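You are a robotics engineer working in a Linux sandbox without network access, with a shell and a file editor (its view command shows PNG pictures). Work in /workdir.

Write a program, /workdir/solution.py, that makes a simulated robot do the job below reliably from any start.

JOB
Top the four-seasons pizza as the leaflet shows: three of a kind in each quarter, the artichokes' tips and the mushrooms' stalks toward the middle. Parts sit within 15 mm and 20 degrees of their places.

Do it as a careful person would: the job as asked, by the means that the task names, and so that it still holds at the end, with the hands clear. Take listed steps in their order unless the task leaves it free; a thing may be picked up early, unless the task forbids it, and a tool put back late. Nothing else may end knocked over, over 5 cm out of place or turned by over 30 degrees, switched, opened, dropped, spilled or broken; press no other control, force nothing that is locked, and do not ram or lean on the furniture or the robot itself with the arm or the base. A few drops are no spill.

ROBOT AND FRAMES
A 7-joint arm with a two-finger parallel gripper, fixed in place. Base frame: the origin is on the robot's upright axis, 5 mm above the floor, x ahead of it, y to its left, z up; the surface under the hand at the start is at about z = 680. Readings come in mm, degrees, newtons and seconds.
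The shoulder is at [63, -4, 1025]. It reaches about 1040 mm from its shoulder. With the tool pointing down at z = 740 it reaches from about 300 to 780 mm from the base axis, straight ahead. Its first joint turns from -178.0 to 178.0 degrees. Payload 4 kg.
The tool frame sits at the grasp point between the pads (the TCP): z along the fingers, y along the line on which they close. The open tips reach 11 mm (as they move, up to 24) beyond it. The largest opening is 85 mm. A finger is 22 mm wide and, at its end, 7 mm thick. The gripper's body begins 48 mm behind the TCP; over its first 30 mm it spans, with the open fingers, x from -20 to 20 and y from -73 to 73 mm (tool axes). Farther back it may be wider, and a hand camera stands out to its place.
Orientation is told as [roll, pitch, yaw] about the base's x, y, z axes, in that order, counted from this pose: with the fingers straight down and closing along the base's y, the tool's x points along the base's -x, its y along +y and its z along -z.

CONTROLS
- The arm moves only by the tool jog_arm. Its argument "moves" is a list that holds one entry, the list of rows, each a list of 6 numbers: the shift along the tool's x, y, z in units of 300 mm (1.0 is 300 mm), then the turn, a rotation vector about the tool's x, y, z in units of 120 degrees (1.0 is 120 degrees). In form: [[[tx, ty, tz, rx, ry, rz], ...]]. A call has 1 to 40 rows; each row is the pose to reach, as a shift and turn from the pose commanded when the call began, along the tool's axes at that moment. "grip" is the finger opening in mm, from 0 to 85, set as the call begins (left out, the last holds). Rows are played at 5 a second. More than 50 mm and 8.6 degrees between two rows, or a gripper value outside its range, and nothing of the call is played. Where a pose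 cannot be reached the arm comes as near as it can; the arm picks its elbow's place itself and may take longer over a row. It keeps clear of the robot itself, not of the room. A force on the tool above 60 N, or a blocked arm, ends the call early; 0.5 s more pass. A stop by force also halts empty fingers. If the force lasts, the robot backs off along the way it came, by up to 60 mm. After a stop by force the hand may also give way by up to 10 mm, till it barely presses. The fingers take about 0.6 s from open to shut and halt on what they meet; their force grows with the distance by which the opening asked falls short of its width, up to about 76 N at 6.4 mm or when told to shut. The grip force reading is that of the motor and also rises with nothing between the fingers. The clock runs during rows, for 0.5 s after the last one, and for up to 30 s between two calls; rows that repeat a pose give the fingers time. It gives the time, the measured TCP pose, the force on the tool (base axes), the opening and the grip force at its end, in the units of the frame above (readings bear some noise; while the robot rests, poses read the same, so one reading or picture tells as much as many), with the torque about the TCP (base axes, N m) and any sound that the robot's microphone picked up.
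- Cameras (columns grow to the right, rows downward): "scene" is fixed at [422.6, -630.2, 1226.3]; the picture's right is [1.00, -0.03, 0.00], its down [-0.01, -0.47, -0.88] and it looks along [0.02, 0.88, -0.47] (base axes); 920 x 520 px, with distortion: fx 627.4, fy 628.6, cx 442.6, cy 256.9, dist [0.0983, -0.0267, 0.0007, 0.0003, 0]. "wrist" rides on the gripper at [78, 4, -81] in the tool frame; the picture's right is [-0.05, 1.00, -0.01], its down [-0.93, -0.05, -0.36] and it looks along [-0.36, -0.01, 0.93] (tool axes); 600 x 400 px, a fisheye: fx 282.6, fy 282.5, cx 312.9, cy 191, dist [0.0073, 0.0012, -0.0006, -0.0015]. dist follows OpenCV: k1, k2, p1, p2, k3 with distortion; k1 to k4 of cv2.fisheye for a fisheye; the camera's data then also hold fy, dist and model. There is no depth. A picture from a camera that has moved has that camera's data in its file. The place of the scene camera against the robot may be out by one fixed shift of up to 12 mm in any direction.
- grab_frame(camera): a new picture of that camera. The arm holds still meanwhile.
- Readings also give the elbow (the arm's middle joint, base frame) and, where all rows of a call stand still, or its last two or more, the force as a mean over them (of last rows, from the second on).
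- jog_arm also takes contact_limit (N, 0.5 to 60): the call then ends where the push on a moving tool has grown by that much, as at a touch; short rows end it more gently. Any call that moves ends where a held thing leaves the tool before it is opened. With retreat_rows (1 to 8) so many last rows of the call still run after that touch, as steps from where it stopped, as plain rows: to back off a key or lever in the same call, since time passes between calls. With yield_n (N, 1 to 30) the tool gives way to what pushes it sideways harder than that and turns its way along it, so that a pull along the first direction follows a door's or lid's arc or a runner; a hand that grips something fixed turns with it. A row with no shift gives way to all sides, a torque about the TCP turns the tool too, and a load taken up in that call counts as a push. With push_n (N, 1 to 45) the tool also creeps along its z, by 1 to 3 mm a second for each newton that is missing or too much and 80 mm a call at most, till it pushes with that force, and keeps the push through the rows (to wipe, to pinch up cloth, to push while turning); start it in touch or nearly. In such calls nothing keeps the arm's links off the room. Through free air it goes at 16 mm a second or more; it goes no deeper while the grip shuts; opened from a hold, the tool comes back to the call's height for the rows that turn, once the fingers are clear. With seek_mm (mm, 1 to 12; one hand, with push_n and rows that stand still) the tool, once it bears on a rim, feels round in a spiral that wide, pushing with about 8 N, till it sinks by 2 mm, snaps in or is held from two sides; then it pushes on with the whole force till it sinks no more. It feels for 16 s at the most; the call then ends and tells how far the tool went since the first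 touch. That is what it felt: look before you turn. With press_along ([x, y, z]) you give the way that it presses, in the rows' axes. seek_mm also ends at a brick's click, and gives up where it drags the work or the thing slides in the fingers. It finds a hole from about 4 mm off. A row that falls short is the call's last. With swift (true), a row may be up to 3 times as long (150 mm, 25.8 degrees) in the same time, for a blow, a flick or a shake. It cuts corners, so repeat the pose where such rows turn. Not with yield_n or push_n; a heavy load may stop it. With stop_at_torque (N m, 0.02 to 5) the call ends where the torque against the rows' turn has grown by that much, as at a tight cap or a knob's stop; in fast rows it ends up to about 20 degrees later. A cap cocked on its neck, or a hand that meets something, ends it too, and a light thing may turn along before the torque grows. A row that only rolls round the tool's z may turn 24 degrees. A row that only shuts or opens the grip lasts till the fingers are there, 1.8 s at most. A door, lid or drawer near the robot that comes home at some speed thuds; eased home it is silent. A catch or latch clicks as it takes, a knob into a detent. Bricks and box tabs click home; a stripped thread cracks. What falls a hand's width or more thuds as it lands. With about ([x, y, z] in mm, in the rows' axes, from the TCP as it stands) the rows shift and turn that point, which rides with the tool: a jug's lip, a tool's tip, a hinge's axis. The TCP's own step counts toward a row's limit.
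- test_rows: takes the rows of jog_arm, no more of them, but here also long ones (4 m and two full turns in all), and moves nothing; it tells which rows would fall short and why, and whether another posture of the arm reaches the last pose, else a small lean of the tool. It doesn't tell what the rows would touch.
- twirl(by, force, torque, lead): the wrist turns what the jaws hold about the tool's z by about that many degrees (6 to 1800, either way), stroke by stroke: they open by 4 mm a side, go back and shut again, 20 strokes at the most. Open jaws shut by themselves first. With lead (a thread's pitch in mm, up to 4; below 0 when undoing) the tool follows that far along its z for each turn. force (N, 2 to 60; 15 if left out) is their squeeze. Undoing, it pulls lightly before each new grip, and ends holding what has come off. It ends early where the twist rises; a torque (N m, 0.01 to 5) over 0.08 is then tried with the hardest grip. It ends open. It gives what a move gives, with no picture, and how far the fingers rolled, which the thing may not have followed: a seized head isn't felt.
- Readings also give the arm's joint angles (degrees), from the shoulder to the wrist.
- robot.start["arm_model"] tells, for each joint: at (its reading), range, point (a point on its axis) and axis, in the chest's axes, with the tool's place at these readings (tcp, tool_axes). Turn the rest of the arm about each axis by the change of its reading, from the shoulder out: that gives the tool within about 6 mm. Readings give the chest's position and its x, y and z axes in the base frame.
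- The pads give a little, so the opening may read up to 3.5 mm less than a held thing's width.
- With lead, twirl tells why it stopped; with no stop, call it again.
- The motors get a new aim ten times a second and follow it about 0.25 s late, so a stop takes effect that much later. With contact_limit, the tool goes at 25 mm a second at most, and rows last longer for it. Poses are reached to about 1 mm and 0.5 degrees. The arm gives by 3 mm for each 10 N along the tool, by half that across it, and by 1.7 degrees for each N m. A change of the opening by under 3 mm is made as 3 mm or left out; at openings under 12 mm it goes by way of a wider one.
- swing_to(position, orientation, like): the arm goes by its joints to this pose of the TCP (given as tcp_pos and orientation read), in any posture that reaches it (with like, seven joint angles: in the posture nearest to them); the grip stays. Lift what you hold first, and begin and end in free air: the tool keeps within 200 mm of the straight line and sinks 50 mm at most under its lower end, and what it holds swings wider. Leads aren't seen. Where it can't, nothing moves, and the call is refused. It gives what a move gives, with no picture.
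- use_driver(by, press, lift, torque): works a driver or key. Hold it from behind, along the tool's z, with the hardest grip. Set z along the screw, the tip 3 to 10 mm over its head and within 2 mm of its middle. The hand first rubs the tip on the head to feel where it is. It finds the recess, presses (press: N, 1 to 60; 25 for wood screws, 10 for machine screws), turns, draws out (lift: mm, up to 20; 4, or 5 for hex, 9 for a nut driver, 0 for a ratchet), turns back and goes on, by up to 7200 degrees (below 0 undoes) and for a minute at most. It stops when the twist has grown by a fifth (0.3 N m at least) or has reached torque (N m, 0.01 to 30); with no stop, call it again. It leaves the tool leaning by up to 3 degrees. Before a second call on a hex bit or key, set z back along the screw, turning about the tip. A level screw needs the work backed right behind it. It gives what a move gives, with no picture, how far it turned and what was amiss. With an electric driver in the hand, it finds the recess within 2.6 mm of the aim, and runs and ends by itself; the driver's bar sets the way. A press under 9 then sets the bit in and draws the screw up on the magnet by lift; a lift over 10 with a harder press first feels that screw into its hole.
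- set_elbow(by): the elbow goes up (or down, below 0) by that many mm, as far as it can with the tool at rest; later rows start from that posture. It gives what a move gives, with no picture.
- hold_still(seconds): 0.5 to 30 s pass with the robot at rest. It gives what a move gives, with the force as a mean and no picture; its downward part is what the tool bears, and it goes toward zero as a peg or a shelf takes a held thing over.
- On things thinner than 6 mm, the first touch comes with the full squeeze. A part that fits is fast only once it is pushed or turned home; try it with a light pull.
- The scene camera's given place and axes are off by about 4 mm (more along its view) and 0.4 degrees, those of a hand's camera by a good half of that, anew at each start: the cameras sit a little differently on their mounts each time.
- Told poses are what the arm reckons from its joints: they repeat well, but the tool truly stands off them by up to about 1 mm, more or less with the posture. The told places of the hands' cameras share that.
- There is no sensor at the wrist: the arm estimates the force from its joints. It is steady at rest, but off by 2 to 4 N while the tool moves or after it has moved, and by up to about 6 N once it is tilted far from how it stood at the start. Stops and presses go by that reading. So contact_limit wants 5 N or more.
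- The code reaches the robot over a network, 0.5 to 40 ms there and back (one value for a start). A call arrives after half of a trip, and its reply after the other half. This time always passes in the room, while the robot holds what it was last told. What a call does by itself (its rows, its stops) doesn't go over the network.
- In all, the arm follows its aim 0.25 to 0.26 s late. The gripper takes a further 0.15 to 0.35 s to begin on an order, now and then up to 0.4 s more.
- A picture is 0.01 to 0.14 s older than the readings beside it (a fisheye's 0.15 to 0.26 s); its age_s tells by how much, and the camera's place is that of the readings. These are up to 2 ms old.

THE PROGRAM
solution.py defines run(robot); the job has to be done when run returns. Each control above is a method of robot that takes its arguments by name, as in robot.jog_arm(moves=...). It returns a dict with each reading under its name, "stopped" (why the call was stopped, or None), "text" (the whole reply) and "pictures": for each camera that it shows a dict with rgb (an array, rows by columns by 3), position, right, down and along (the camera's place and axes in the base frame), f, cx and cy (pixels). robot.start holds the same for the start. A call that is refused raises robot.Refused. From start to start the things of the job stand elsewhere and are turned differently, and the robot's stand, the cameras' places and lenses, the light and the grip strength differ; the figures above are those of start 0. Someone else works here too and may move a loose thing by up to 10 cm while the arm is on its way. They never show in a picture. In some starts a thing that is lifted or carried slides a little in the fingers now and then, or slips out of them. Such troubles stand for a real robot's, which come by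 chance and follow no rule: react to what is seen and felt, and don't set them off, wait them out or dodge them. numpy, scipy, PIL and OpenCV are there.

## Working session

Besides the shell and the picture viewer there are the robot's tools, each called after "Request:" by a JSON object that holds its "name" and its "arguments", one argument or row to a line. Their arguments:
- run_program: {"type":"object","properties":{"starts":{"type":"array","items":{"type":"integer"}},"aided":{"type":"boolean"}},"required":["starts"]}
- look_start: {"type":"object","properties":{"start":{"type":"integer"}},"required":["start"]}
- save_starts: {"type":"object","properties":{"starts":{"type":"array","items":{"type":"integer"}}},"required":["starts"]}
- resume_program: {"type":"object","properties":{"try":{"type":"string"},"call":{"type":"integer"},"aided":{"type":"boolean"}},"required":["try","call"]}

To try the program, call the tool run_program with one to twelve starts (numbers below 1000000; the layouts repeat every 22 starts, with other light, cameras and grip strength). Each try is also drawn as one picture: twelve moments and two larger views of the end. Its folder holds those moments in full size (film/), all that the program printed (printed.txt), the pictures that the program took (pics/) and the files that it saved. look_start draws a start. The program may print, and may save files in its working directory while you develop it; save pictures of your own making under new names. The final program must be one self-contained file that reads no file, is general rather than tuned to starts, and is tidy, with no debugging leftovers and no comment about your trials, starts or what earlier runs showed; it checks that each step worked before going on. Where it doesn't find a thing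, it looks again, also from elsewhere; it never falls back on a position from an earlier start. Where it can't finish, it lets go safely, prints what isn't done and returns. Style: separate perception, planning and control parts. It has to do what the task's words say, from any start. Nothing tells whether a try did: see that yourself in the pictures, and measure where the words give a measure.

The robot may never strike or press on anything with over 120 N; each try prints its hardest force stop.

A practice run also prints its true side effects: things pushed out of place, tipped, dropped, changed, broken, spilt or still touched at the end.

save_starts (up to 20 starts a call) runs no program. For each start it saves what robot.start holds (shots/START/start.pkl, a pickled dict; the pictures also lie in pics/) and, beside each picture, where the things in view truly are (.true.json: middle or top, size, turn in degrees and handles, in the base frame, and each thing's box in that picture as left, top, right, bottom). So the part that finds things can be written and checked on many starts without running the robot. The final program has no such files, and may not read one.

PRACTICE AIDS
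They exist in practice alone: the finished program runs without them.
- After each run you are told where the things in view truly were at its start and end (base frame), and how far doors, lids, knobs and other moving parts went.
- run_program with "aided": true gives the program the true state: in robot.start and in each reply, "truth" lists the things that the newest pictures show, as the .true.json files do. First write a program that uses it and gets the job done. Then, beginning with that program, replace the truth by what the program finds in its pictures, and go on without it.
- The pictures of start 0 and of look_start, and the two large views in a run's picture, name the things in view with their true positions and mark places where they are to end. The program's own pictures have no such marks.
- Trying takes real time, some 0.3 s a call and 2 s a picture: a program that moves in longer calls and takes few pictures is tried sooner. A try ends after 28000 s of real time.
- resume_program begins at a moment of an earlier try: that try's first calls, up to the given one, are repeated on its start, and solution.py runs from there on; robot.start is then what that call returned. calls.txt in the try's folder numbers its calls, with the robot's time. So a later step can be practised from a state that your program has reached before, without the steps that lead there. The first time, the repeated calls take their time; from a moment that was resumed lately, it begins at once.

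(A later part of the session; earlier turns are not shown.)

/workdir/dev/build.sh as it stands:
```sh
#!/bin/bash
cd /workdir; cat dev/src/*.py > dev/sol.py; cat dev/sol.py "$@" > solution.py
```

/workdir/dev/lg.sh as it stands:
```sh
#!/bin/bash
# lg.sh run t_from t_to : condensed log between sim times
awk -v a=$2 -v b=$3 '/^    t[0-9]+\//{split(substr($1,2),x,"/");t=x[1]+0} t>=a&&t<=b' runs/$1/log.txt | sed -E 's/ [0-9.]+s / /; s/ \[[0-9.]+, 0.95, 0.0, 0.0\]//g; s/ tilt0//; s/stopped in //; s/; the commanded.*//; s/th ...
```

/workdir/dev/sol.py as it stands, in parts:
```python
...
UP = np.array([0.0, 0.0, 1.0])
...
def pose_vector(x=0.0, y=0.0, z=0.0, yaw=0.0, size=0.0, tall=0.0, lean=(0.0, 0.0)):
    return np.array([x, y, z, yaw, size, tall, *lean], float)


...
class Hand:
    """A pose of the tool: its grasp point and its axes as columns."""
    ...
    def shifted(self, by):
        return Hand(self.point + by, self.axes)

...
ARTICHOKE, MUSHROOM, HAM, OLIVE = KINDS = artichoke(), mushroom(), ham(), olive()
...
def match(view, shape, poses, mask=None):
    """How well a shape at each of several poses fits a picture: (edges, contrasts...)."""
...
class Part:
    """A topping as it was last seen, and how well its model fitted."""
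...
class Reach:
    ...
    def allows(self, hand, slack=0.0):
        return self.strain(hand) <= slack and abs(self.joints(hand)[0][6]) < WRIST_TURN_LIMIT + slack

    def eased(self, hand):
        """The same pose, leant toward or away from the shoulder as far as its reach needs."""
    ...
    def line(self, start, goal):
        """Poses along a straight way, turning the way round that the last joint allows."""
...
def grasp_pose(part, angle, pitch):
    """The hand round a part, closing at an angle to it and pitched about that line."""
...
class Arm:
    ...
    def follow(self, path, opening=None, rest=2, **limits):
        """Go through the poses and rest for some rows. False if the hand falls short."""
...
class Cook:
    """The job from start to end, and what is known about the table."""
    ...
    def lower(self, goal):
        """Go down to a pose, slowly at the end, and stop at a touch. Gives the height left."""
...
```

```bash
cd /workdir; N=75 bash dev/lg.sh 011_start20 490 600 130
```

```text
t491 [372.4 -695.4 756.1] y103 l8 off 1.2 0.3 w36.7/36.4 g0.0 F[0.3 -0.3 2.0]  
t493 [295.1 -714.0 755.1] y104 l8 off 1.6 0.3 w36.7/36.4 g0.1 F[0.5 -0.2 2.0]  
mp[141] ham  [348.5 -753.7 669.3 177.8] s0.74 err [0.5 -0.7] z-0.7 yaw2
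plan[141] [75.0 34.0 43.9 0.0 12.8]
t497 [342.1 -751.8 728.2] y163 l34 off 1.1 0.1 w43.9/44.5 g0.0 F[0.1 -0.3 1.3]  
track[142] ham  [348.1 -753.0 669.3 176.9] s0.79 err [0.1 0.0] z-0.7 yaw1
t500 [342.3 -751.2 700.2] y162 l34 off 1.6 0.1 w43.9/44.5 g0.1 F[-0.5 0.7 1.3]  
track[143] ham  [348.0 -753.1 669.3 173.8] s0.80 err [0.0 -0.1] z-0.7 yaw-2
t503 [341.8 -751.1 701.0] y162 l34 off 1.3 0.1 w27.2/20.7 g13.2 F[0.8 -0.4 4.3]  
t503 [341.4 -750.8 711.1] y162 l34 off 512.8 67.2 w27.2/28.0 g0.1 F[0.2 -1.1 0.7] STOP row 2: the held thing left the tool
pih[144] ham  [348.1 -755.3 679.4 141.1] [0.89 0.95 -0.0 -0.0] s0.52 err [0.1 -2.3] z9.4 yaw-36
t506 [275.3 -623.9 812.2] y163 l24 w27.2/28.0 g0.1 F[0.1 -0.1 1.4]  
t508 [239.5 -721.7 846.1] y163 l24 w27.2/28.0 g0.0 F[-0.1 -0.3 1.7]  
t510 [342.1 -748.9 874.1] y163 l24 w27.2/28.0 g0.0 F[-1.5 -0.1 2.0]  
t511 [377.9 -651.4 839.0] y163 l24 w27.2/28.0 g0.1 F[-0.9 -0.5 1.3]  
find_parts[148] ham  [350.2 -753.2 670.6 77.3] s0.59 err [2.2 -0.2] z0.6 yaw-100
PRINT ham rose: it slipped out of the fingers
t518 [318.0 -680.3 747.8] y158 l16 w27.2/28.0 g0.0 F[0.8 0.4 1.0]  
t519 [287.0 -751.6 763.7] y158 l16 w27.2/28.0 g0.1 F[0.3 -0.5 1.1]  
mp[150] ham  [348.8 -752.9 668.8 -113.3] s0.58 err [0.8 0.1] z-1.2 yaw70
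plan[150] [90.0 -26.0 44.0 0.0 10.1]
t524 [351.8 -748.1 727.7] y-113 l26 w44.0/44.0 g0.0 F[0.2 -0.1 2.8]  
track[151] ham  [348.5 -752.8 668.8 -113.0] s0.35 err [0.5 0.2] z-1.2 yaw70
PRINT ham rose: it wasn't between the fingers
t526 [352.1 -748.0 760.0] y-113 l26 w44.0/44.0 g0.1 F[-0.4 -0.5 2.4]  
t528 [284.0 -738.0 758.0] y-114 l24 w44.0/44.0 g0.0 F[-0.2 0.1 0.6]  
t530 [355.5 -765.5 781.0] y-114 l24 w44.0/44.0 g0.0 F[-0.5 -0.8 0.9]  
mp[153] ham  [348.1 -752.2 669.0 -115.8] s0.38 err [0.1 0.8] z-1.0 yaw67
t533 [250.7 -725.8 848.9] y-114 l24 w44.0/44.0 g0.1 F[0.4 0.3 0.7]  
t534 [349.3 -763.0 880.0] y-114 l24 w44.0/44.0 g0.1 F[-0.2 -1.4 1.5]  
t536 [395.8 -668.5 849.3] y-114 l24 w44.0/44.0 g0.1 F[-0.2 0.2 1.0]  
t538 [297.7 -631.1 817.2] y-114 l24 w44.0/44.0 g0.0 F[-0.2 0.3 1.2]  
find_parts[157] ham  [348.5 -751.2 666.8 294.7] s0.56 err [0.5 1.8] z-3.2 yaw118
PRINT ham rose: it wasn't where it had been seen
t545 [283.7 -736.7 755.9] y-113 l24 w44.0/44.0 g0.1 F[0.4 0.7 2.3]  
t547 [355.5 -763.5 778.6] y-113 l24 w44.0/44.0 g0.1 F[-1.1 0.1 0.9]  
mp[159] ham  [349.2 -748.2 671.0 175.8] [0.89 0.95 9.76 -4.17] s0.54 err [1.2 4.8] z1.0 yaw-1
plan[159] [45.0 26.0 43.9 30.0 10.1]
t553 [344.4 -751.0 729.7] y129 l23 w43.9/44.0 g0.1 F[-0.4 0.3 1.4]  
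track[160] ham  [349.7 -749.2 671.0 176.4] [0.89 0.95 9.76 -4.17] s0.49 err [1.7 3.8] z1.0 yaw-1
t556 [344.7 -752.0 701.8] y129 l23 w43.9/44.0 g0.0 F[0.8 1.1 1.5]  
track[161] ham  [349.6 -749.5 671.0 168.4] [0.89 0.95 9.76 -4.17] s0.45 err [1.6 3.5] z1.0 yaw-9
PRINT ham rose: it wasn't between the fingers
t558 [344.7 -752.1 733.8] y129 l23 w43.9/44.0 g0.1 F[-0.7 0.0 0.5]  
t560 [374.8 -691.0 761.6] y100 l8 w43.9/44.0 g0.1 F[-0.4 0.5 1.1]  
t562 [296.1 -704.0 759.5] y100 l8 w43.9/44.0 g0.1 F[-0.1 -0.8 1.7]  
mp[163] ham  [348.3 -753.5 668.3 242.6] s0.61 err [0.3 -0.5] z-1.7 yaw66
plan[163] [270.0 34.0 44.0 0.0 16.6]
t566 [353.0 -746.4 726.8] y63 l34 w44.0/44.0 g0.0 F[-0.1 -0.7 2.7]  
track[164] ham  [348.3 -752.9 668.3 247.3] s0.60 err [0.3 0.1] z-1.7 yaw70
t569 [352.3 -745.4 699.1] y67 l34 w44.0/44.0 g0.0 F[-0.2 0.2 1.8]  
track[165] ham  [348.6 -752.6 668.3 231.4] s0.62 err [0.6 0.4] z-1.7 yaw54
t571 [352.3 -745.5 699.5] y67 l34 w27.2/28.0 g2.3 F[-0.1 0.1 2.7]  
t576 [444.4 -234.7 739.5] y77 l34 w27.2/27.7 g2.0 F[0.5 0.1 1.1]  
t578 [444.0 -234.8 739.5] y77 l34 w27.2/27.7 g1.9 F[-0.2 -0.1 1.0]  
pih[166] ham  [442.1 -242.9 708.3 -124.9] [0.89 0.95 -0.1 0.02] s0.58 err [0.1 1.1] z-1.7 yaw49
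pizza_in_place[166] True
t581 [442.1 -234.1 711.9] y83 l34 w27.2/27.7 g1.9 F[-1.1 -0.8 0.7]  
t583 [442.1 -234.0 711.9] y83 l34 w36.4/36.4 g0.1 F[-1.1 -0.9 0.8]  
t585 [442.0 -234.0 744.0] y84 l33 w36.4/36.4 g0.1 F[0.1 0.3 2.2]  
track[167] ham  [441.0 -242.6 680.1 -133.6] [0.89 0.95 -0.09 0.09] s0.57 err [-0.0 0.4] z0.1 yaw35
t587 [482.9 -207.0 776.4] y83 l0 w36.4/36.4 g0.0 F[-0.2 -1.1 1.8]  
t589 [403.3 -197.1 776.5] y83 l0 w36.4/36.4 g0.1 F[0.2 -0.3 2.1]  
mp[169] ham  [441.5 -242.9 679.1 -99.9] s0.57 err [0.5 0.1] z-0.9 yaw69
plan[169] [30.0 0.0 44.0 0.0 0.0]
t594 [442.0 -241.9 735.4] y-160 l0 w44.0/44.5 g0.1 F[-0.6 -0.4 2.8]  
t597 [442.1 -241.9 735.7] y-160 l0 w44.0/44.5 g0.1 F[0.1 -0.4 1.6]  
track[170] ham  [441.1 -242.6 679.1 -96.9] s0.57 err [0.1 0.4] z-0.9 yaw72
t600 [441.6 -242.0 707.8] y-157 l0 w44.0/44.5 g0.1 F[-0.1 -1.2 1.9]  
track[171] ham  [441.1 -243.1 679.1 -96.1] s0.53 err [0.1 -0.1] z-0.9 yaw73
```

```bash
cd /workdir; cat runs/012_start0/log.txt | head; cat runs/011_start20/printed.txt | tail -8; ls runs/011_start20
```

```text
W 24.39396124325026
olive: a finger met something beside it
olive: a finger met something beside it
olive: a finger met something beside it
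olive: a finger met something beside it
olive: a finger met something beside it
olive: a finger met something beside it
olive: it wasn't between the fingers
Not done: these places are empty or off: olive.
calls.txt
ev.pkl
film
film.png
log.txt
pics
printed.txt
solution.py
```

```bash
cd /workdir; cat > dev/t_grips.py <<'E'
import re,glob,sys
for f in sorted(sum((glob.glob(f'runs/{a}/log.txt') for a in sys.argv[2:]),[])):
    L=open(f).read().split('\n');kind=None;prev=None;out=[];ang=None
    rows=[]
    for l in L:
        m=re.match(r'\s+track\[\d+\] \S+ (\w+)',l)
        if m:kind=m[1]
        m=re.match(r'\s+plan_transfer\[\d+\] \S+ \[(\S+), (\S+),',l)
        if m:ang=(float(m[1]),float(m[2]))
        m=re.match(r'\s+t(\d+)/.* w([\d.]+)/([\d.]+) g([\d.]+)',l)
        if m:rows.append((int(m[1]),float(m[2]),float(m[3]),float(m[4]),'STOP' in l,kind,ang))
    for i in range(1,len(rows)-1):
        a,b,c=rows[i-1:i+2]
        if 5<a[1]-b[1]<22 and b[0]-a[0]<=3 and b[1]<38 and b[5] and b[5][0] in sys.argv[1] and (b[3]>.25 or c[1]>b[1] or b[4] or c[4]):
            out.append(f"{b[5][0]}t{b[0]}@{b[6][0]%180:.0f}p{b[6][1]:.0f} {b[1]}:{b[2]-b[1]:.1f}/{b[3]}{'!'*b[4]}"+(f">{c[2]-c[1]:.1f}/{c[3]}{'!'*c[4]}" if c[1]==b[1] else ' re'))
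    print(f[5:-8],' | '.join(out))
E
python3 dev/t_grips.py h '010*' '011*'; echo; python3 dev/t_grips.py o '010*' '011*'
```

```text
010_start0 
010_start13 
010_start4 
010_start8 
011_start1 ht481@120p10 28.1:0.7/2.1>0.7/2.6 | ht518@75p0 28.1:0.7/2.1>0.7/1.6 | ht547@75p42 28.1:0.3/0.1! re | ht598@15p42 28.1:0.7/0.9 re | ht601@15p42 27.2:-1.2/2.6>-1.2/2.2 | ht634@105p0 28.1:0.3/0.6 re | ht637@105p0 27.2:0.4/1.1 re | ht641@105p0 26.3:0.5/2.7!>0.5/2.0
011_start11 ht451@60p0 30.0:0.4/1.0 re | ht454@60p0 29.1:0.2/0.0! re | ht474@0p0 30.1:-0.2/0.0 re | ht477@0p0 29.2:0.1/0.0 re | ht481@0p0 28.3:0.1/0.9 re | ht484@0p0 27.4:0.1/1.1 re | ht487@0p0 26.5:0.2/0.0! re | ht508@120p0 30.0:0.7/1.6>0.7/1.8 | ht542@120p-10 30.1:-0.5/0.1! re | ht561@15p10 30.0:-0.1/0.5 re | ht564@15p10 29.1:0.2/1.4>0.2/1.0 | ht620@30p0 29.8:0.6/0.1 re | ht624@30p0 28.9:0.4/0.0 re | ht627@30p0 28.0:0.4/0.9 re | ht630@30p0 27.1:0.4/0.1! re
011_start13 ht293@30p0 29.6:0.4/3.5>0.4/2.8 | ht323@150p0 29.6:0.8/4.5>0.4/2.9 | ht351@30p0 29.6:0.8/2.8>0.8/2.2
011_start16 
011_start20 ht448@165p0 27.2:0.8/2.7>0.8/2.1 | ht476@150p0 27.2:0.8/2.6>0.8/2.9 | ht503@75p34 27.2:-6.5/13.2>0.8/0.1! | ht571@90p34 27.2:0.8/2.3>0.5/2.0 | ht602@30p0 27.3:0.4/0.0 re | ht605@30p0 26.4:0.5/0.9 re | ht609@30p0 25.5:0.5/2.0!>0.0/1.3
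011_start5 ht313@105p0 28.6:0.6/2.8>0.6/2.6 | ht338@75p0 28.6:0.2/3.1>0.2/2.6 | ht374@30p0 28.6:1.0/2.9>1.0/2.7 | ht392@90p0 32.6:-0.3/0.1>-0.3/0.6!
011_start7 
011_start8 

010_start0 
010_start13 
010_start4 
010_start8 
011_start1 ot667@90p0 17.0:1.0/3.1>1.0/2.5 | ot690@90p0 17.0:1.0/0.9 re | ot694@90p0 16.4:0.4/2.1!>0.8/2.1 | ot759@90p0 17.2:0.8/2.0>0.8/1.8
011_start11 ot718@90p0 18.2:0.6/1.0 re | ot721@90p0 17.6:1.2/2.1!>1.2/2.3 | ot747@90p0 18.2:0.6/1.2 re | ot751@90p0 17.6:8.8/0.1! re | ot765@90p0 18.2:0.6/0.5 re | ot769@90p0 17.6:1.2/2.6!>0.7/2.1 | ot813@0p0 26.0:0.4/5.2>0.4/4.8
011_start13 ot375@0p0 25.6:1.1/3.3>1.1/3.5 | ot398@90p0 17.9:0.9/3.3>0.9/3.2 | ot426@90p0 17.9:0.9/4.4>0.9/4.3
011_start16 
011_start20 ot633@90p10 16.5:0.6/2.0>0.6/1.9 | ot662@90p0 16.5:0.6/3.3>0.6/3.1
011_start5 ot413@0p0 24.7:0.5/1.6>0.5/2.0 | ot448@90p0 17.3:1.2/1.1 re | ot451@90p0 16.7:0.9/0.7! re | ot490@90p0 17.3:0.8/1.0 re | ot493@90p0 16.7:0.9/2.2>0.9/2.3 | ot520@90p0 17.4:-0.2/0.1 re | ot523@90p0 16.8:-0.4/0.1 re | ot526@90p0 16.2:0.2/0.1 re | ot530@90p0 15.6:-0.5/0.1 re | ot533@90p0 15.0:0.1/0.0 re | ot547@90p0 17.3:-0.1/0.1 re | ot550@90p0 16.7:-0.3/0.1 re | ot554@90p0 16.1:0.3/0.1 re | ot558@90p0 15.5:-0.4/0.0 re | ot561@90p0 14.9:0.2/0.0 re | ot596@90p0 17.3:-0.1/0.1 re | ot599@90p0 16.7:-0.3/0.1 re | ot602@90p0 16.1:0.3/0.0 re | ot606@90p0 15.5:0.0/0.1 re | ot609@90p0 14.9:0.2/1.6>0.2/1.5
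011_start7 
011_start8 
```

```bash
cd /workdir; cat > dev/hook_grip.py <<'E'


def run(robot):
    log=open('log.txt','w',buffering=1);c=Cook(robot);arm=c.arm;reach=c.reach
    T=robot.start['truth'];NAME={'artichoke quarter':ARTICHOKE,'mushroom slice':MUSHROOM,'ham rose':HAM,'olive':OLIVE}
    sz=[t for t in T if t['name']=='pizza base'][0]['size'][0]/290
    for kind,N,d0,dd in ((HAM,3,0,.45),(OLIVE,3,0,.3),(ARTICHOKE,1,-.8,.3),(MUSHROOM,1,.5,.6)):
      P=[t for t in T if NAME.get(t['name']) is kind]
      P.sort(key=lambda t:abs(np.hypot(*t['centre'][:2])-550)+100*t['foot_top_z'][0])
      for n,t in enumerate(P[:N]):
        if not 400<np.hypot(*t['centre'][:2])<800:continue
        part=Part(kind,pose_vector(*t['centre'][:2],t['foot_top_z'][0]+1.,t['yaw'],sz,1),1)
        O=[grasp_pose(part,a+f,p)+(a,) for a,_ in (kind.grips[4*n:] if kind is HAM else kind.grips) for p in(0,10,-10,20,-20,30,-30) for f in(0,180)]
        O=[o for o in O if reach.allows(o[0]) and reach.allows(o[0].shifted(30*UP))]
        if not O:continue
        g,W,a=O[0];top=reach.eased(g.shifted(280*UP));h=arm.commanded
        up=reach.eased(Hand(np.r_[h.point[:2],top.point[2]],h.axes))
        arm.follow(reach.line(h,up)+reach.line(up,top),W+9)
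        if not arm.follow(reach.line(top,g.shifted(28*UP))):continue
        if c.lower(g)>3:print(kind.name,'blocked',file=log);continue
        out=[];lifted=False;small=(n+(kind is OLIVE))%2
        for i in range(13):
            d=d0+i*dd;t0=arm.reading['time']
            r=robot.jog_arm(moves=[[[0]*6]],grip=W-d)
            s=f"{d:.1f}:{r['grasp_force']}"+('!' if r['stopped'] else '')+(f"({r['time']-t0:.1f}s)" if r['time']-t0>1.45 else '')
            e=r['gripper_width']-W+d
            r2=robot.jog_arm(moves=[[[0]*6]*2]);arm.reading=r2
            if abs(r2['grasp_force']-r['grasp_force'])>.3 or r2['stopped']:s+=f">{r2['grasp_force']}"+('!' if r2['stopped'] else '')
            bad=r['stopped'] or r2['stopped'] or max(r['grasp_force'],r2['grasp_force'])>7 or e<-1
            if bad:s+=f" e{e:.1f}"
            if not lifted and not bad and r2['grasp_force']>.35:
                lifted=True
                ok=arm.follow([g.shifted(z*UP) for z in(3,9,18,32)]+[g.shifted([-x,0,32]) for x in (16,58,74,58,16,0)]);s+=f"[L{int(ok)} {arm.grip_force}]"
                arm.follow([g.shifted(32*UP)]);c.lower(g.shifted(.5*UP))
            out.append(s)
            if bad:break
            arm.follow([],W-d+3.2 if small else W+9,rest=1)
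        arm.follow([],W+9,rest=2)
        print(kind.name[:4],a,'sm' if small else 'big',*[o for i,o in enumerate(out) if i+1>=len(out) or not out[i+1].endswith((':0.0',':0.1',':0.2'))],file=log)
E
bash dev/build.sh dev/hook_grip.py
```

```text
(no output)
```

Request:
{"name": "run_program", "arguments": {
  "starts": [11,1,13,5],
  "aided": true
}}

```text
start 11: the program ran to its end; ended at 323 s after 214 calls; force stops 0; side effects: qs mushroom0 broken; the hand isn't clear of qs mushroom0; picture: runs/013_start11/film.png
truly, at the start (base frame, mm): artichoke quarter middle [649.0, 388.0, 825.0], turned -157.0 degrees; artichoke quarter middle [677.0, 623.0, 821.0], turned 53.0 degrees; artichoke quarter middle [364.0, 365.0, 821.0], turned 132.0 degrees; mushroom slice middle [645.0, -346.0, 821.0], turned 90.0 degrees; mushroom slice middle [455.0, 714.0, 821.0], turned 110.0 degrees; mushroom slice middle [664.0, -136.0, 825.0], turned -2.0 degrees; ham rose middle [348.0, 461.0, 823.0], turned -167.0 degrees; ham rose middle [422.0, -129.0, 823.0], turned 151.0 degrees; ham rose middle [766.0, -155.0, 823.0], turned 179.0 degrees; olive middle [674.0, -221.0, 829.0], turned -158.0 degrees; olive middle [299.0, 579.0, 825.0], turned 159.0 degrees; olive middle [444.0, -258.0, 825.0], turned 58.0 degrees; pizza base middle [552.0, 156.0, 829.0], turned -91.0 degrees; pizza tin middle [552.0, 156.0, 823.0], turned -91.0 degrees; mushroom dish middle [596.0, -125.0, 822.0], turned -82.0 degrees
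truly, at the end (base frame, mm): artichoke quarter middle [649.0, 388.0, 825.0], turned -157.0 degrees; artichoke quarter middle [677.0, 623.0, 821.0], turned 53.0 degrees; artichoke quarter middle [365.0, 366.0, 821.0], turned 134.0 degrees; mushroom slice middle [645.0, -347.0, 821.0], turned 89.0 degrees; mushroom slice middle [455.0, 714.0, 821.0], turned 110.0 degrees; mushroom slice middle [664.0, -136.0, 825.0], turned -2.0 degrees; ham rose middle [350.0, 461.0, 823.0], turned -167.0 degrees; ham rose middle [422.0, -130.0, 823.0], turned 152.0 degrees; olive middle [674.0, -220.0, 829.0], turned -158.0 degrees; olive middle [300.0, 580.0, 825.0], turned 159.0 degrees; olive middle [444.0, -258.0, 825.0], turned 58.0 degrees; olive dish middle [626.0, -257.0, 822.0], turned -79.0 degrees; mushroom dish middle [596.0, -125.0, 822.0], turned -82.0 degrees

start 1: the program ran to its end; ended at 139 s after 81 calls; force stops 0; side effects: qs ham0 broken; the hand isn't clear of qs mushroom1; picture: runs/013_start1/film.png
truly, at the start (base frame, mm): artichoke quarter middle [370.0, 297.0, 800.0], turned 123.0 degrees; artichoke quarter middle [622.0, 314.0, 796.0], turned 27.0 degrees; artichoke quarter middle [613.0, -432.0, 796.0], turned -64.0 degrees; mushroom slice middle [686.0, 430.0, 795.0], turned -69.0 degrees; mushroom slice middle [297.0, 570.0, 795.0], turned 174.0 degrees; mushroom slice middle [530.0, -177.0, 800.0], turned -140.0 degrees; ham rose middle [692.0, -330.0, 797.0], turned 58.0 degrees; ham rose middle [248.0, 294.0, 797.0], turned 176.0 degrees; ham rose middle [764.0, -253.0, 797.0], turned 67.0 degrees; olive middle [458.0, -428.0, 799.0], turned 20.0 degrees; olive middle [397.0, 612.0, 799.0], turned 65.0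 degrees; olive middle [283.0, -163.0, 799.0], turned 41.0 degrees; pizza base middle [461.0, 58.0, 802.0], turned -33.0 degrees; pizza tin middle [461.0, 58.0, 797.0], turned -33.0 degrees; mushroom dish middle [471.0, -206.0, 797.0], turned -81.0 degrees; pizza leaflet middle [768.0, 30.0, 925.0], turned -89.0 degrees
truly, at the end (base frame, mm): artichoke quarter middle [370.0, 297.0, 800.0], turned 123.0 degrees; artichoke quarter middle [622.0, 313.0, 796.0], turned 27.0 degrees; artichoke quarter middle [613.0, -432.0, 796.0], turned -64.0 degrees; mushroom slice middle [686.0, 430.0, 795.0], turned -69.0 degrees; mushroom slice middle [297.0, 570.0, 795.0], turned 174.0 degrees; mushroom slice middle [530.0, -177.0, 800.0], turned -140.0 degrees; ham rose middle [396.0, 610.0, 817.0], turned 94.0 degrees; ham rose middle [248.0, 294.0, 797.0], turned 176.0 degrees; ham rose middle [764.0, -253.0, 797.0], turned 67.0 degrees; olive middle [457.0, -428.0, 799.0], turned 20.0 degrees; olive middle [397.0, 612.0, 799.0], turned 65.0 degrees; olive middle [283.0, -163.0, 799.0], turned 41.0 degrees; colour button middle [332.0, 722.0, 797.0], turned -90.0 degrees; ham dish middle [457.0, 478.0, 797.0], turned -103.0 degrees; portion ring middle [242.0, 794.0, 794.0], turned -42.0 degrees; portion ring middle [337.0, 801.0, 794.0], turned -131.0 degrees

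start 13: the program ran to its end; ended at 264 s after 168 calls; force stops 0; side effects: the hand isn't clear of qs mushroom1; picture: runs/013_start13/film.png
truly, at the start (base frame, mm): artichoke quarter middle [463.0, 553.0, 732.0], turned -126.0 degrees; artichoke quarter middle [269.0, 413.0, 736.0], turned -114.0 degrees; artichoke quarter middle [136.0, 408.0, 732.0], turned 173.0 degrees; mushroom slice middle [551.0, 55.0, 736.0], turned -64.0 degrees; mushroom slice middle [173.0, 587.0, 732.0], turned 71.0 degrees; mushroom slice middle [773.0, -84.0, 732.0], turned -71.0 degrees; ham rose middle [749.0, 153.0, 734.0], turned 41.0 degrees; ham rose middle [205.0, 315.0, 734.0], turned -145.0 degrees; ham rose middle [170.0, 516.0, 738.0], turned 135.0 degrees; olive middle [563.0, -189.0, 735.0], turned -32.0 degrees; olive middle [714.0, -40.0, 739.0], turned -130.0 degrees; olive middle [520.0, -48.0, 735.0], turned 38.0 degrees; mushroom dish middle [619.0, 86.0, 733.0], turned -61.0 degrees; olive dish middle [647.0, -63.0, 733.0], turned -56.0 degrees; pizza base middle [435.0, 243.0, 739.0], turned -112.0 degrees; pizza tin middle [435.0, 243.0, 733.0], turned -112.0 degrees
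truly, at the end (base frame, mm): artichoke quarter middle [463.0, 553.0, 732.0], turned -126.0 degrees; artichoke quarter middle [269.0, 413.0, 736.0], turned -114.0 degrees; artichoke quarter middle [136.0, 407.0, 732.0], turned 171.0 degrees; mushroom slice middle [551.0, 55.0, 736.0], turned -64.0 degrees; mushroom slice middle [173.0, 587.0, 732.0], turned 71.0 degrees; mushroom slice middle [773.0, -84.0, 732.0], turned -71.0 degrees; ham rose middle [749.0, 153.0, 734.0], turned 41.0 degrees; ham rose middle [205.0, 315.0, 734.0], turned -145.0 degrees; ham rose middle [171.0, 515.0, 738.0], turned 135.0 degrees; olive middle [564.0, -186.0, 735.0], turned -32.0 degrees; olive middle [712.0, -39.0, 739.0], turned -130.0 degrees; olive middle [520.0, -46.0, 735.0], turned 38.0 degrees; ham dish middle [251.0, 546.0, 733.0], turned -54.0 degrees; colour button middle [105.0, 704.0, 734.0], turned -69.0 degrees; artichoke dish middle [321.0, 453.0, 733.0], turned -54.0 degrees; drink can middle [233.0, 788.0, 782.0], turned 3.0 degrees

start 5: the program ran to its end; ended at 248 s after 171 calls; force stops 0; side effects: qs ham2 broken; picture: runs/013_start5/film.png
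truly, at the start (base frame, mm): artichoke quarter middle [519.0, 425.0, 731.0], turned 80.0 degrees; artichoke quarter middle [496.0, 157.0, 735.0], turned -144.0 degrees; artichoke quarter middle [536.0, 128.0, 735.0], turned -72.0 degrees; mushroom slice middle [537.0, -487.0, 731.0], turned -139.0 degrees; mushroom slice middle [217.0, -319.0, 731.0], turned -66.0 degrees; mushroom slice middle [327.0, 211.0, 731.0], turned 159.0 degrees; ham rose middle [662.0, 230.0, 733.0], turned -92.0 degrees; ham rose middle [597.0, -268.0, 733.0], turned 25.0 degrees; ham rose middle [700.0, 79.0, 733.0], turned 132.0 degrees; olive middle [349.0, -543.0, 734.0], turned -141.0 degrees; olive middle [602.0, -338.0, 734.0], turned -77.0 degrees; olive middle [419.0, -451.0, 739.0], turned 126.0 degrees; pizza base middle [459.0, -86.0, 738.0], turned -50.0 degrees; pizza tin middle [459.0, -86.0, 732.0], turned -50.0 degrees; artichoke dish middle [489.0, 142.0, 732.0], turned -106.0 degrees; mushroom dish middle [393.0, -321.0, 732.0], turned -103.0 degrees
truly, at the end (base frame, mm): artichoke quarter middle [519.0, 425.0, 731.0], turned 80.0 degrees; artichoke quarter middle [496.0, 157.0, 735.0], turned -144.0 degrees; artichoke quarter middle [536.0, 128.0, 735.0], turned -72.0 degrees; mushroom slice middle [537.0, -487.0, 731.0], turned -139.0 degrees; mushroom slice middle [217.0, -319.0, 731.0], turned -66.0 degrees; mushroom slice middle [327.0, 211.0, 731.0], turned 159.0 degrees; ham rose middle [662.0, 230.0, 733.0], turned -92.0 degrees; ham rose middle [598.0, -268.0, 733.0], turned 24.0 degrees; ham rose middle [700.0, 80.0, 733.0], turned 132.0 degrees; olive middle [347.0, -540.0, 734.0], turned -141.0 degrees; olive middle [601.0, -339.0, 734.0],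 turned -77.0 degrees; olive middle [420.0, -451.0, 739.0], turned 126.0 degrees; ham dish middle [529.0, 322.0, 732.0], turned -96.0 degrees; artichoke dish middle [489.0, 142.0, 732.0], turned -106.0 degrees; oil tin middle [812.0, 379.0, 854.0], turned 96.0 degrees; portion ring middle [424.0, 522.0, 730.0], turned -45.0 degrees
```

```bash
cd /workdir; for s in 11 1 13 5; do echo == $s; cat runs/013_start$s/log.txt; done
```

```text
== 11
ham  0 big 0.0:0.2 0.5:1.1>1.5 e-1.3
ham  60 sm 0.0:0.2!(1.8s) e0.3
ham  120 big 5.4:0.1
oliv 90 sm 0.0:0.0 0.6:0.2 0.9:1.8>1.5 1.2:0.2>0.8 1.5:26.6>0.5! e-0.1
oliv 90 big 0.3:0.0 0.9:0.1 1.2:2.5>1.6 1.5:2.3 1.8:3.4>2.6 2.1:0.0(1.7s)>3.0 2.4:9.6>0.1! e0.8
oliv 90 sm 0.3:0.2 0.6:0.0>0.6[L1 0.4] 0.9:2.1>1.3 1.2:2.6 1.5:2.5 1.8:3.1 2.1:0.1(1.7s)>0.1! e-0.4
arti 90 big -0.8:0.1>0.5[L1 0.2] -0.2:0.0 0.1:1.6 0.4:0.6>1.0 0.7:0.0!(2.0s)>2.4 e9.1
mush 90 big 0.5:1.0>0.7[L1 0.2] 1.1:0.9 1.7:1.4 2.3:1.4(1.9s)>1.7 2.9:2.3>1.6 3.5:1.8 4.1:3.7>3.4 4.7:2.6 5.3:3.3>3.7 5.9:0.7!(2.0s) e0.8
== 1
ham  60 sm 0.0:0.7>0.2 0.5:0.2>0.1! e3.2
olive blocked
oliv 90 big 0.0:11.7 e3.7
arti 90 big -0.8:0.0 -0.5:1.0[L1 0.3] -0.2:0.7 0.1:1.5 0.4:0.5 0.7:1.8 1.0:3.0 1.3:2.9 1.6:2.8>3.4 1.9:5.7>5.1 2.2:6.5>6.0 2.5:6.8>6.4 2.8:6.7
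mush 90 big 0.5:0.4[L1 0.8] 1.1:1.4>1.9 e-1.3
== 13
ham  60 sm 0.0:0.8>1.2[L1 0.3] 0.5:2.2 e-1.1
ham  120 big 0.0:0.5(1.5s)>0.1! e0.1
oliv 90 sm 0.3:0.2 0.6:2.2>1.7[L1 2.5] 0.9:1.4 1.2:2.9 1.5:4.0 1.8:4.6 2.1:46.9>3.0! e0.4
oliv 90 big 0.3:0.1 0.6:1.9[L1 1.2] 0.9:0.7 1.2:2.7 1.5:4.0 1.8:4.5 2.1:5.1>4.6 2.4:5.5(1.9s)>5.9 2.7:0.1(1.9s)>5.5! e3.6
oliv 90 sm 0.3:0.1 0.6:2.1>1.5[L1 2.3] 0.9:1.4>0.9 1.2:2.7>3.2 1.5:4.5>3.8 1.8:4.3>4.8 2.1:50.4(1.9s)>1.6! e-1.3
arti 90 big -0.5:0.1 -0.2:1.6>2.2[L1 2.5] 0.1:1.0>0.6 0.4:3.2 0.7:4.2 1.0:4.5 1.3:18.8>6.2! e0.9
mush 90 big 0.5:2.1[L1 1.4] 1.1:2.4 1.7:2.4>2.7 2.3:2.9>3.5 2.9:27.8>2.0! e-1.0
== 5
ham  0 big 0.0:1.5[L1 1.0] 0.5:2.5 0.9:2.5 1.4:2.1>1.7 1.8:2.0>2.5 2.2:2.4>2.8 2.7:2.8 3.1:11.3>1.2! e0.3
ham  120 big 0.0:0.6[L1 1.1] 0.5:1.3>1.6 0.9:1.1>1.8 1.4:1.5>2.0 1.8:2.2>2.9 2.2:3.1 2.7:2.5>3.0 3.1:3.3 3.6:1.2!(2.2s)>0.4! e0.7
oliv 90 sm 0.0:0.2 0.3:0.9>0.5[L1 0.4] 0.6:0.3 0.9:1.5>1.0 1.2:0.9 1.5:1.5>2.3 1.8:3.1>2.2 2.1:3.4>2.9 2.4:3.6 2.7:3.6 3.0:1.2!(2.3s)>1.5 e-0.1
oliv 90 big 0.3:0.0 0.6:0.9[L1 1.1] 0.9:0.8 1.2:1.6 1.5:1.2 1.8:1.8>2.3 2.1:2.8 2.4:3.1 2.7:3.5>3.9 3.0:2.8!(1.9s)>2.1 e0.8
olive blocked
```

```bash
cd /workdir; cat > dev/hook_grip2.py <<'E'


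def run(robot):
    import time,pickle
    log=open('log.txt','w',buffering=1);c=Cook(robot);arm=c.arm;reach=c.reach;M=[]
    T=robot.start['truth'];NAME={'artichoke quarter':ARTICHOKE,'mushroom slice':MUSHROOM,'ham rose':HAM,'olive':OLIVE}
    sz=[t for t in T if t['name']=='pizza base'][0]['size'][0]/290
    out=[]
    for i in range(14):
        r=robot.jog_arm(moves=[[[0]*6]*3],grip=45);t0=r['time']
        r=robot.jog_arm(moves=[[[0]*6]],grip=30);out.append(f"{r['time']-t0:.2f}:{r['gripper_width']-30:.1f}/{r['grasp_force']}")
    print('free still',*out,file=log);out=[];k=1
    for i in range(14):
        r=robot.jog_arm(moves=[[[0]*6]*3],grip=45);t0=r['time'];k=-k
        r=robot.jog_arm(moves=[[[k*1.5/300,0,0,0,0,0]]],grip=30);s=f"{r['time']-t0:.2f}:{r['gripper_width']-30:.1f}/{r['grasp_force']}"
        r=robot.hold_still(seconds=.5);out.append(s+f">{r['gripper_width']-30:.1f}")
    print('free moving',*out,file=log)
    kind=HAM
    P=[t for t in T if NAME.get(t['name']) is kind and 400<np.hypot(*t['centre'][:2])<800]
    P.sort(key=lambda t:abs(np.hypot(*t['centre'][:2])-550)+100*t['foot_top_z'][0])
    for n,t in enumerate(P[:2]):
        part=Part(kind,pose_vector(*t['centre'][:2],t['foot_top_z'][0]+1.,t['yaw'],sz,1),1)
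        O=[grasp_pose(part,a+f,p)+(a,) for a,_ in kind.grips[4+4*n:] for p in(0,10,-10,20,-20,30,-30) for f in(0,180)]
        O=[o for o in O if reach.allows(o[0]) and reach.allows(o[0].shifted(30*UP))]
        g,W,a=O[0];top=reach.eased(g.shifted(280*UP));h=arm.commanded
        up=reach.eased(Hand(np.r_[h.point[:2],top.point[2]],h.axes))
        arm.follow(reach.line(h,up)+reach.line(up,top),W+12)
        if not arm.follow(reach.line(top,g.shifted(28*UP))):continue
        if c.lower(g)>3:print(kind.name,'blocked',file=log);continue
        print('ham',a,W,t['size'],file=log)
        for d in (-3,-2,-1,0,1,2,3,4):
            t0=arm.reading['time'];k=-k
            r=robot.jog_arm(moves=[[[k*1.5/300,0,0,0,0,0]]],grip=W-d);out=[];F=[]
            def note(r):out.append(f"{r['time']-t0:.1f}:{r['gripper_width']-W+d:.1f}/{r['grasp_force']}"+('!' if r['stopped'] else ''))
            note(r)
            if n==0:
                for i in range(8 if d in(0,2) else 0):
                    F.append(robot.grab_frame(camera='wrist')['pictures']['wrist']['rgb']);time.sleep(.05)
                if not F:time.sleep(.8)
                else:M.append((d,W,F))
            for i in range(2):note(robot.hold_still(seconds=.5))
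            for i in range(3):note(robot.jog_arm(moves=[[[0]*6]]))
            print(d,*out,file=log)
            arm.follow([],W+12,rest=2)
    pickle.dump(M,open('movie.pkl','wb'))
E
bash dev/build.sh dev/hook_grip2.py
```

```text
(no output)
```

Request:
{"name": "run_program", "arguments": {
  "starts": [11,5],
  "aided": true
}}

```text
start 11: the program ran to its end; ended at 231 s after 208 calls; force stops 0; side effects: qs ham1 broken; the hand isn't clear of qs ham1; picture: runs/014_start11/film.png
truly, at the start (base frame, mm): artichoke quarter middle [649.0, 388.0, 825.0], turned -157.0 degrees; artichoke quarter middle [677.0, 623.0, 821.0], turned 53.0 degrees; artichoke quarter middle [364.0, 365.0, 821.0], turned 132.0 degrees; mushroom slice middle [645.0, -346.0, 821.0], turned 90.0 degrees; mushroom slice middle [455.0, 714.0, 821.0], turned 110.0 degrees; mushroom slice middle [664.0, -136.0, 825.0], turned -2.0 degrees; ham rose middle [348.0, 461.0, 823.0], turned -167.0 degrees; ham rose middle [422.0, -129.0, 823.0], turned 151.0 degrees; ham rose middle [766.0, -155.0, 823.0], turned 179.0 degrees; olive middle [674.0, -221.0, 829.0], turned -158.0 degrees; olive middle [299.0, 579.0, 825.0], turned 159.0 degrees; olive middle [444.0, -258.0, 825.0], turned 58.0 degrees; pizza base middle [552.0, 156.0, 829.0], turned -91.0 degrees; pizza tin middle [552.0, 156.0, 823.0], turned -91.0 degrees; mushroom dish middle [596.0, -125.0, 822.0], turned -82.0 degrees
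truly, at the end (base frame, mm): artichoke quarter middle [677.0, 623.0, 821.0], turned 53.0 degrees; artichoke quarter middle [364.0, 365.0, 821.0], turned 132.0 degrees; mushroom slice middle [645.0, -346.0, 821.0], turned 90.0 degrees; mushroom slice middle [455.0, 714.0, 821.0], turned 110.0 degrees; mushroom slice middle [664.0, -136.0, 825.0], turned -2.0 degrees; ham rose middle [348.0, 461.0, 823.0], turned -167.0 degrees; ham rose middle [423.0, -131.0, 823.0], turned 152.0 degrees; ham rose middle [766.0, -155.0, 823.0], turned 179.0 degrees; olive middle [674.0, -221.0, 829.0], turned -158.0 degrees; olive middle [299.0, 579.0, 825.0], turned 159.0 degrees; olive middle [444.0, -258.0, 825.0], turned 58.0 degrees; mushroom dish middle [596.0, -125.0, 822.0], turned -82.0 degrees; olive dish middle [626.0, -258.0, 822.0], turned -79.0 degrees; pizza base middle [552.0, 156.0, 829.0], turned -91.0 degrees; pizza tin middle [552.0, 156.0, 823.0], turned -91.0 degrees

start 5: the program ran to its end; ended at 164 s after 149 calls; force stops 0; side effects: none; picture: runs/014_start5/film.png
truly, at the start (base frame, mm): artichoke quarter middle [519.0, 425.0, 731.0], turned 80.0 degrees; artichoke quarter middle [496.0, 157.0, 735.0], turned -144.0 degrees; artichoke quarter middle [536.0, 128.0, 735.0], turned -72.0 degrees; mushroom slice middle [537.0, -487.0, 731.0], turned -139.0 degrees; mushroom slice middle [217.0, -319.0, 731.0], turned -66.0 degrees; mushroom slice middle [327.0, 211.0, 731.0], turned 159.0 degrees; ham rose middle [662.0, 230.0, 733.0], turned -92.0 degrees; ham rose middle [597.0, -268.0, 733.0], turned 25.0 degrees; ham rose middle [700.0, 79.0, 733.0], turned 132.0 degrees; olive middle [349.0, -543.0, 734.0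], turned -141.0 degrees; olive middle [602.0, -338.0, 734.0], turned -77.0 degrees; olive middle [419.0, -451.0, 739.0], turned 126.0 degrees; pizza base middle [459.0, -86.0, 738.0], turned -50.0 degrees; pizza tin middle [459.0, -86.0, 732.0], turned -50.0 degrees; artichoke dish middle [489.0, 142.0, 732.0], turned -106.0 degrees; mushroom dish middle [393.0, -321.0, 732.0], turned -103.0 degrees
truly, at the end (base frame, mm): artichoke quarter middle [519.0, 425.0, 731.0], turned 80.0 degrees; artichoke quarter middle [496.0, 157.0, 735.0], turned -144.0 degrees; artichoke quarter middle [536.0, 128.0, 735.0], turned -72.0 degrees; mushroom slice middle [537.0, -487.0, 731.0], turned -139.0 degrees; mushroom slice middle [217.0, -319.0, 731.0], turned -66.0 degrees; mushroom slice middle [327.0, 211.0, 731.0], turned 159.0 degrees; ham rose middle [662.0, 230.0, 733.0], turned -92.0 degrees; ham rose middle [597.0, -267.0, 733.0], turned 24.0 degrees; ham rose middle [700.0, 79.0, 733.0], turned 132.0 degrees; olive middle [349.0, -543.0, 734.0], turned -141.0 degrees; olive middle [602.0, -338.0, 734.0], turned -77.0 degrees; olive middle [419.0, -451.0, 739.0], turned 126.0 degrees; drink can middle [806.0, 153.0, 784.0], turned -62.0 degrees; oil tin middle [812.0, 379.0, 854.0], turned 96.0 degrees; artichoke dish middle [489.0, 142.0, 732.0], turned -106.0 degrees; ham dish middle [529.0, 322.0, 732.0], turned -96.0 degrees
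```

```bash
cd /workdir; for s in 11 5; do echo == $s; cat runs/014_start$s/log.txt; done
```

```text
== 11
free still 1.10:0.4/0.0 1.10:0.4/0.1 1.10:0.4/0.1 1.10:0.4/0.0 1.10:0.4/0.1 0.90:0.4/0.0 1.10:0.4/0.0 1.10:0.4/0.2 1.30:0.4/0.1 1.10:0.4/0.0 1.20:0.4/0.1 1.20:0.4/0.1 1.10:0.4/0.1 1.10:0.4/0.2
free moving 1.20:0.4/0.0>0.4 1.20:0.4/0.2>0.4 1.20:0.4/0.0>0.4 1.20:0.4/0.0>0.4 1.20:0.4/0.0>0.4 1.20:0.4/0.0>0.4 1.20:0.4/0.1>0.4 1.20:0.4/0.0>0.4 1.20:0.4/0.0>0.4 1.30:0.4/0.0>0.4 1.20:0.4/0.0>0.4 1.20:0.4/0.1>0.4 1.20:0.4/0.0>0.4 1.20:0.4/0.0>0.4
ham 60 32.46530553965488 [34.0, 34.0, 18.0]
-3 1.2:-0.4/0.1 3.0:-0.4/0.1 4.0:-0.4/0.2 4.7:-0.4/0.0 5.4:-0.4/0.0 6.1:-0.4/0.1
-2 1.2:0.0/0.1 3.0:0.0/0.0 4.0:0.0/0.1 4.7:0.0/0.1 5.4:0.0/0.0 6.1:0.0/0.1
-1 1.3:0.1/0.1 3.0:0.1/0.5 4.1:0.1/0.5 4.8:0.1/0.9 5.5:0.1/0.6 6.2:0.1/0.1
0 1.2:0.3/1.3 2.7:0.3/0.8 3.7:0.3/0.0 4.4:0.3/0.6 5.1:0.3/1.0 5.8:0.3/0.9
1 1.3:-0.8/1.6 3.1:-0.8/0.5 4.1:-0.8/1.5 4.8:-0.8/1.3 5.5:-0.8/0.6 6.2:-0.8/1.4
2 1.2:-0.6/2.2 2.7:-0.6/2.3 3.7:-0.6/2.6 4.4:-0.6/2.1 5.1:-0.6/2.1 5.8:-0.6/2.2
3 1.2:-1.1/3.3 3.0:-1.1/3.5 4.0:-1.1/3.2 4.7:-1.1/2.9 5.5:-1.1/3.8 6.2:-1.1/3.3
4 1.2:0.8/2.4 3.0:1.1/2.7 4.0:1.1/2.4 4.7:1.1/2.0 5.4:1.1/3.0 6.1:1.1/2.2
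ham 120 32.46530553965481 [34.0, 34.0, 18.0]
-3 1.2:-0.4/0.0 2.2:-0.4/0.1 3.2:-0.4/0.0 3.9:-0.4/0.0 4.6:-0.4/0.0 5.3:-0.4/0.1
-2 1.2:-0.6/0.2 2.2:-0.6/0.0 3.2:-0.6/0.0 3.9:-0.6/0.0 4.6:-0.6/0.0 5.3:-0.6/0.1
-1 1.3:-0.4/0.8 2.3:-0.4/0.6 3.3:-0.4/0.4 4.0:-0.4/0.9 4.7:-0.4/0.1 5.4:-0.4/0.5
0 1.2:0.0/1.0 2.2:0.0/0.9 3.2:0.0/0.7 3.9:0.0/1.2 4.6:0.0/0.5 5.3:0.0/0.7
1 1.2:0.4/0.8 2.2:0.4/0.4 3.2:0.4/1.3 4.0:0.4/0.8 4.7:0.4/1.1 5.4:0.4/1.1
2 1.2:-0.6/1.9 2.2:-0.6/2.2 3.2:-0.6/1.9 3.9:-0.6/2.0 4.6:-0.6/2.2 5.3:-0.6/2.3
3 1.2:-4.0/17.1 2.2:0.1/1.0 3.2:0.1/0.7 3.7:0.1/0.3! 4.4:0.1/0.2 5.1:0.1/0.1
4 1.2:0.2/1.2 2.2:0.2/0.4 3.2:0.2/0.9 3.9:0.2/0.8 4.7:0.2/0.6 5.4:0.2/0.7
== 5
free still 1.10:0.4/0.1 1.10:0.4/0.0 1.10:0.4/0.2 1.10:0.4/0.2 1.10:0.4/0.2 1.10:0.4/0.1 1.10:0.4/0.1 1.10:0.4/0.1 1.10:0.4/0.1 1.10:0.4/0.1 1.10:0.4/0.1 1.00:0.4/0.0 1.00:0.4/0.1 1.10:0.4/0.2
free moving 1.30:0.4/0.0>0.4 1.20:0.4/0.0>0.4 1.20:0.4/0.2>0.4 1.20:0.4/0.0>0.4 1.20:0.4/0.1>0.4 1.20:0.4/0.0>0.4 1.20:0.4/0.1>0.4 1.20:0.4/0.1>0.4 1.20:0.4/0.0>0.4 1.20:0.4/0.0>0.4 1.20:0.4/0.1>0.4 1.20:0.4/0.2>0.4 1.20:0.4/0.0>0.4 1.20:0.4/0.0>0.4
ham 60 31.194421692906786 [33.0, 33.0, 17.0]
-3 1.2:0.2/0.1 3.0:0.2/0.1 4.0:0.2/0.1 4.7:0.2/0.1 5.4:0.2/0.0 6.1:0.2/0.1
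-2 1.2:0.0/0.1 3.0:0.0/0.0 4.0:0.0/0.1 4.7:0.0/0.1 5.4:0.0/0.2 6.1:0.0/0.1
-1 1.2:0.1/0.5 3.0:0.1/0.4 4.0:0.1/0.7 4.7:0.1/0.6 5.4:0.1/0.0 6.1:0.1/0.8
0 1.2:0.3/0.2 2.7:0.3/0.1 3.7:0.3/0.5 4.4:0.3/0.7 5.1:0.3/0.7 5.8:0.3/0.6
1 1.2:-0.2/2.7 3.0:-0.2/3.0 4.0:-0.2/3.1 4.7:-0.2/2.4 5.4:-0.2/3.0 6.1:-0.2/2.7
2 1.2:0.4/2.6 2.7:0.4/3.3 3.7:0.4/2.8 4.4:0.4/3.1 5.1:0.4/2.9 5.8:0.4/3.4
3 1.2:1.4/2.9 3.0:1.4/3.0 4.0:1.4/3.1 4.7:1.4/3.0 5.4:1.4/3.4 6.1:1.4/3.7
4 1.2:1.6/4.2 3.1:1.6/4.4 4.1:1.6/4.3 4.7:1.6/5.1 5.5:1.6/4.6 6.2:1.6/4.4
```

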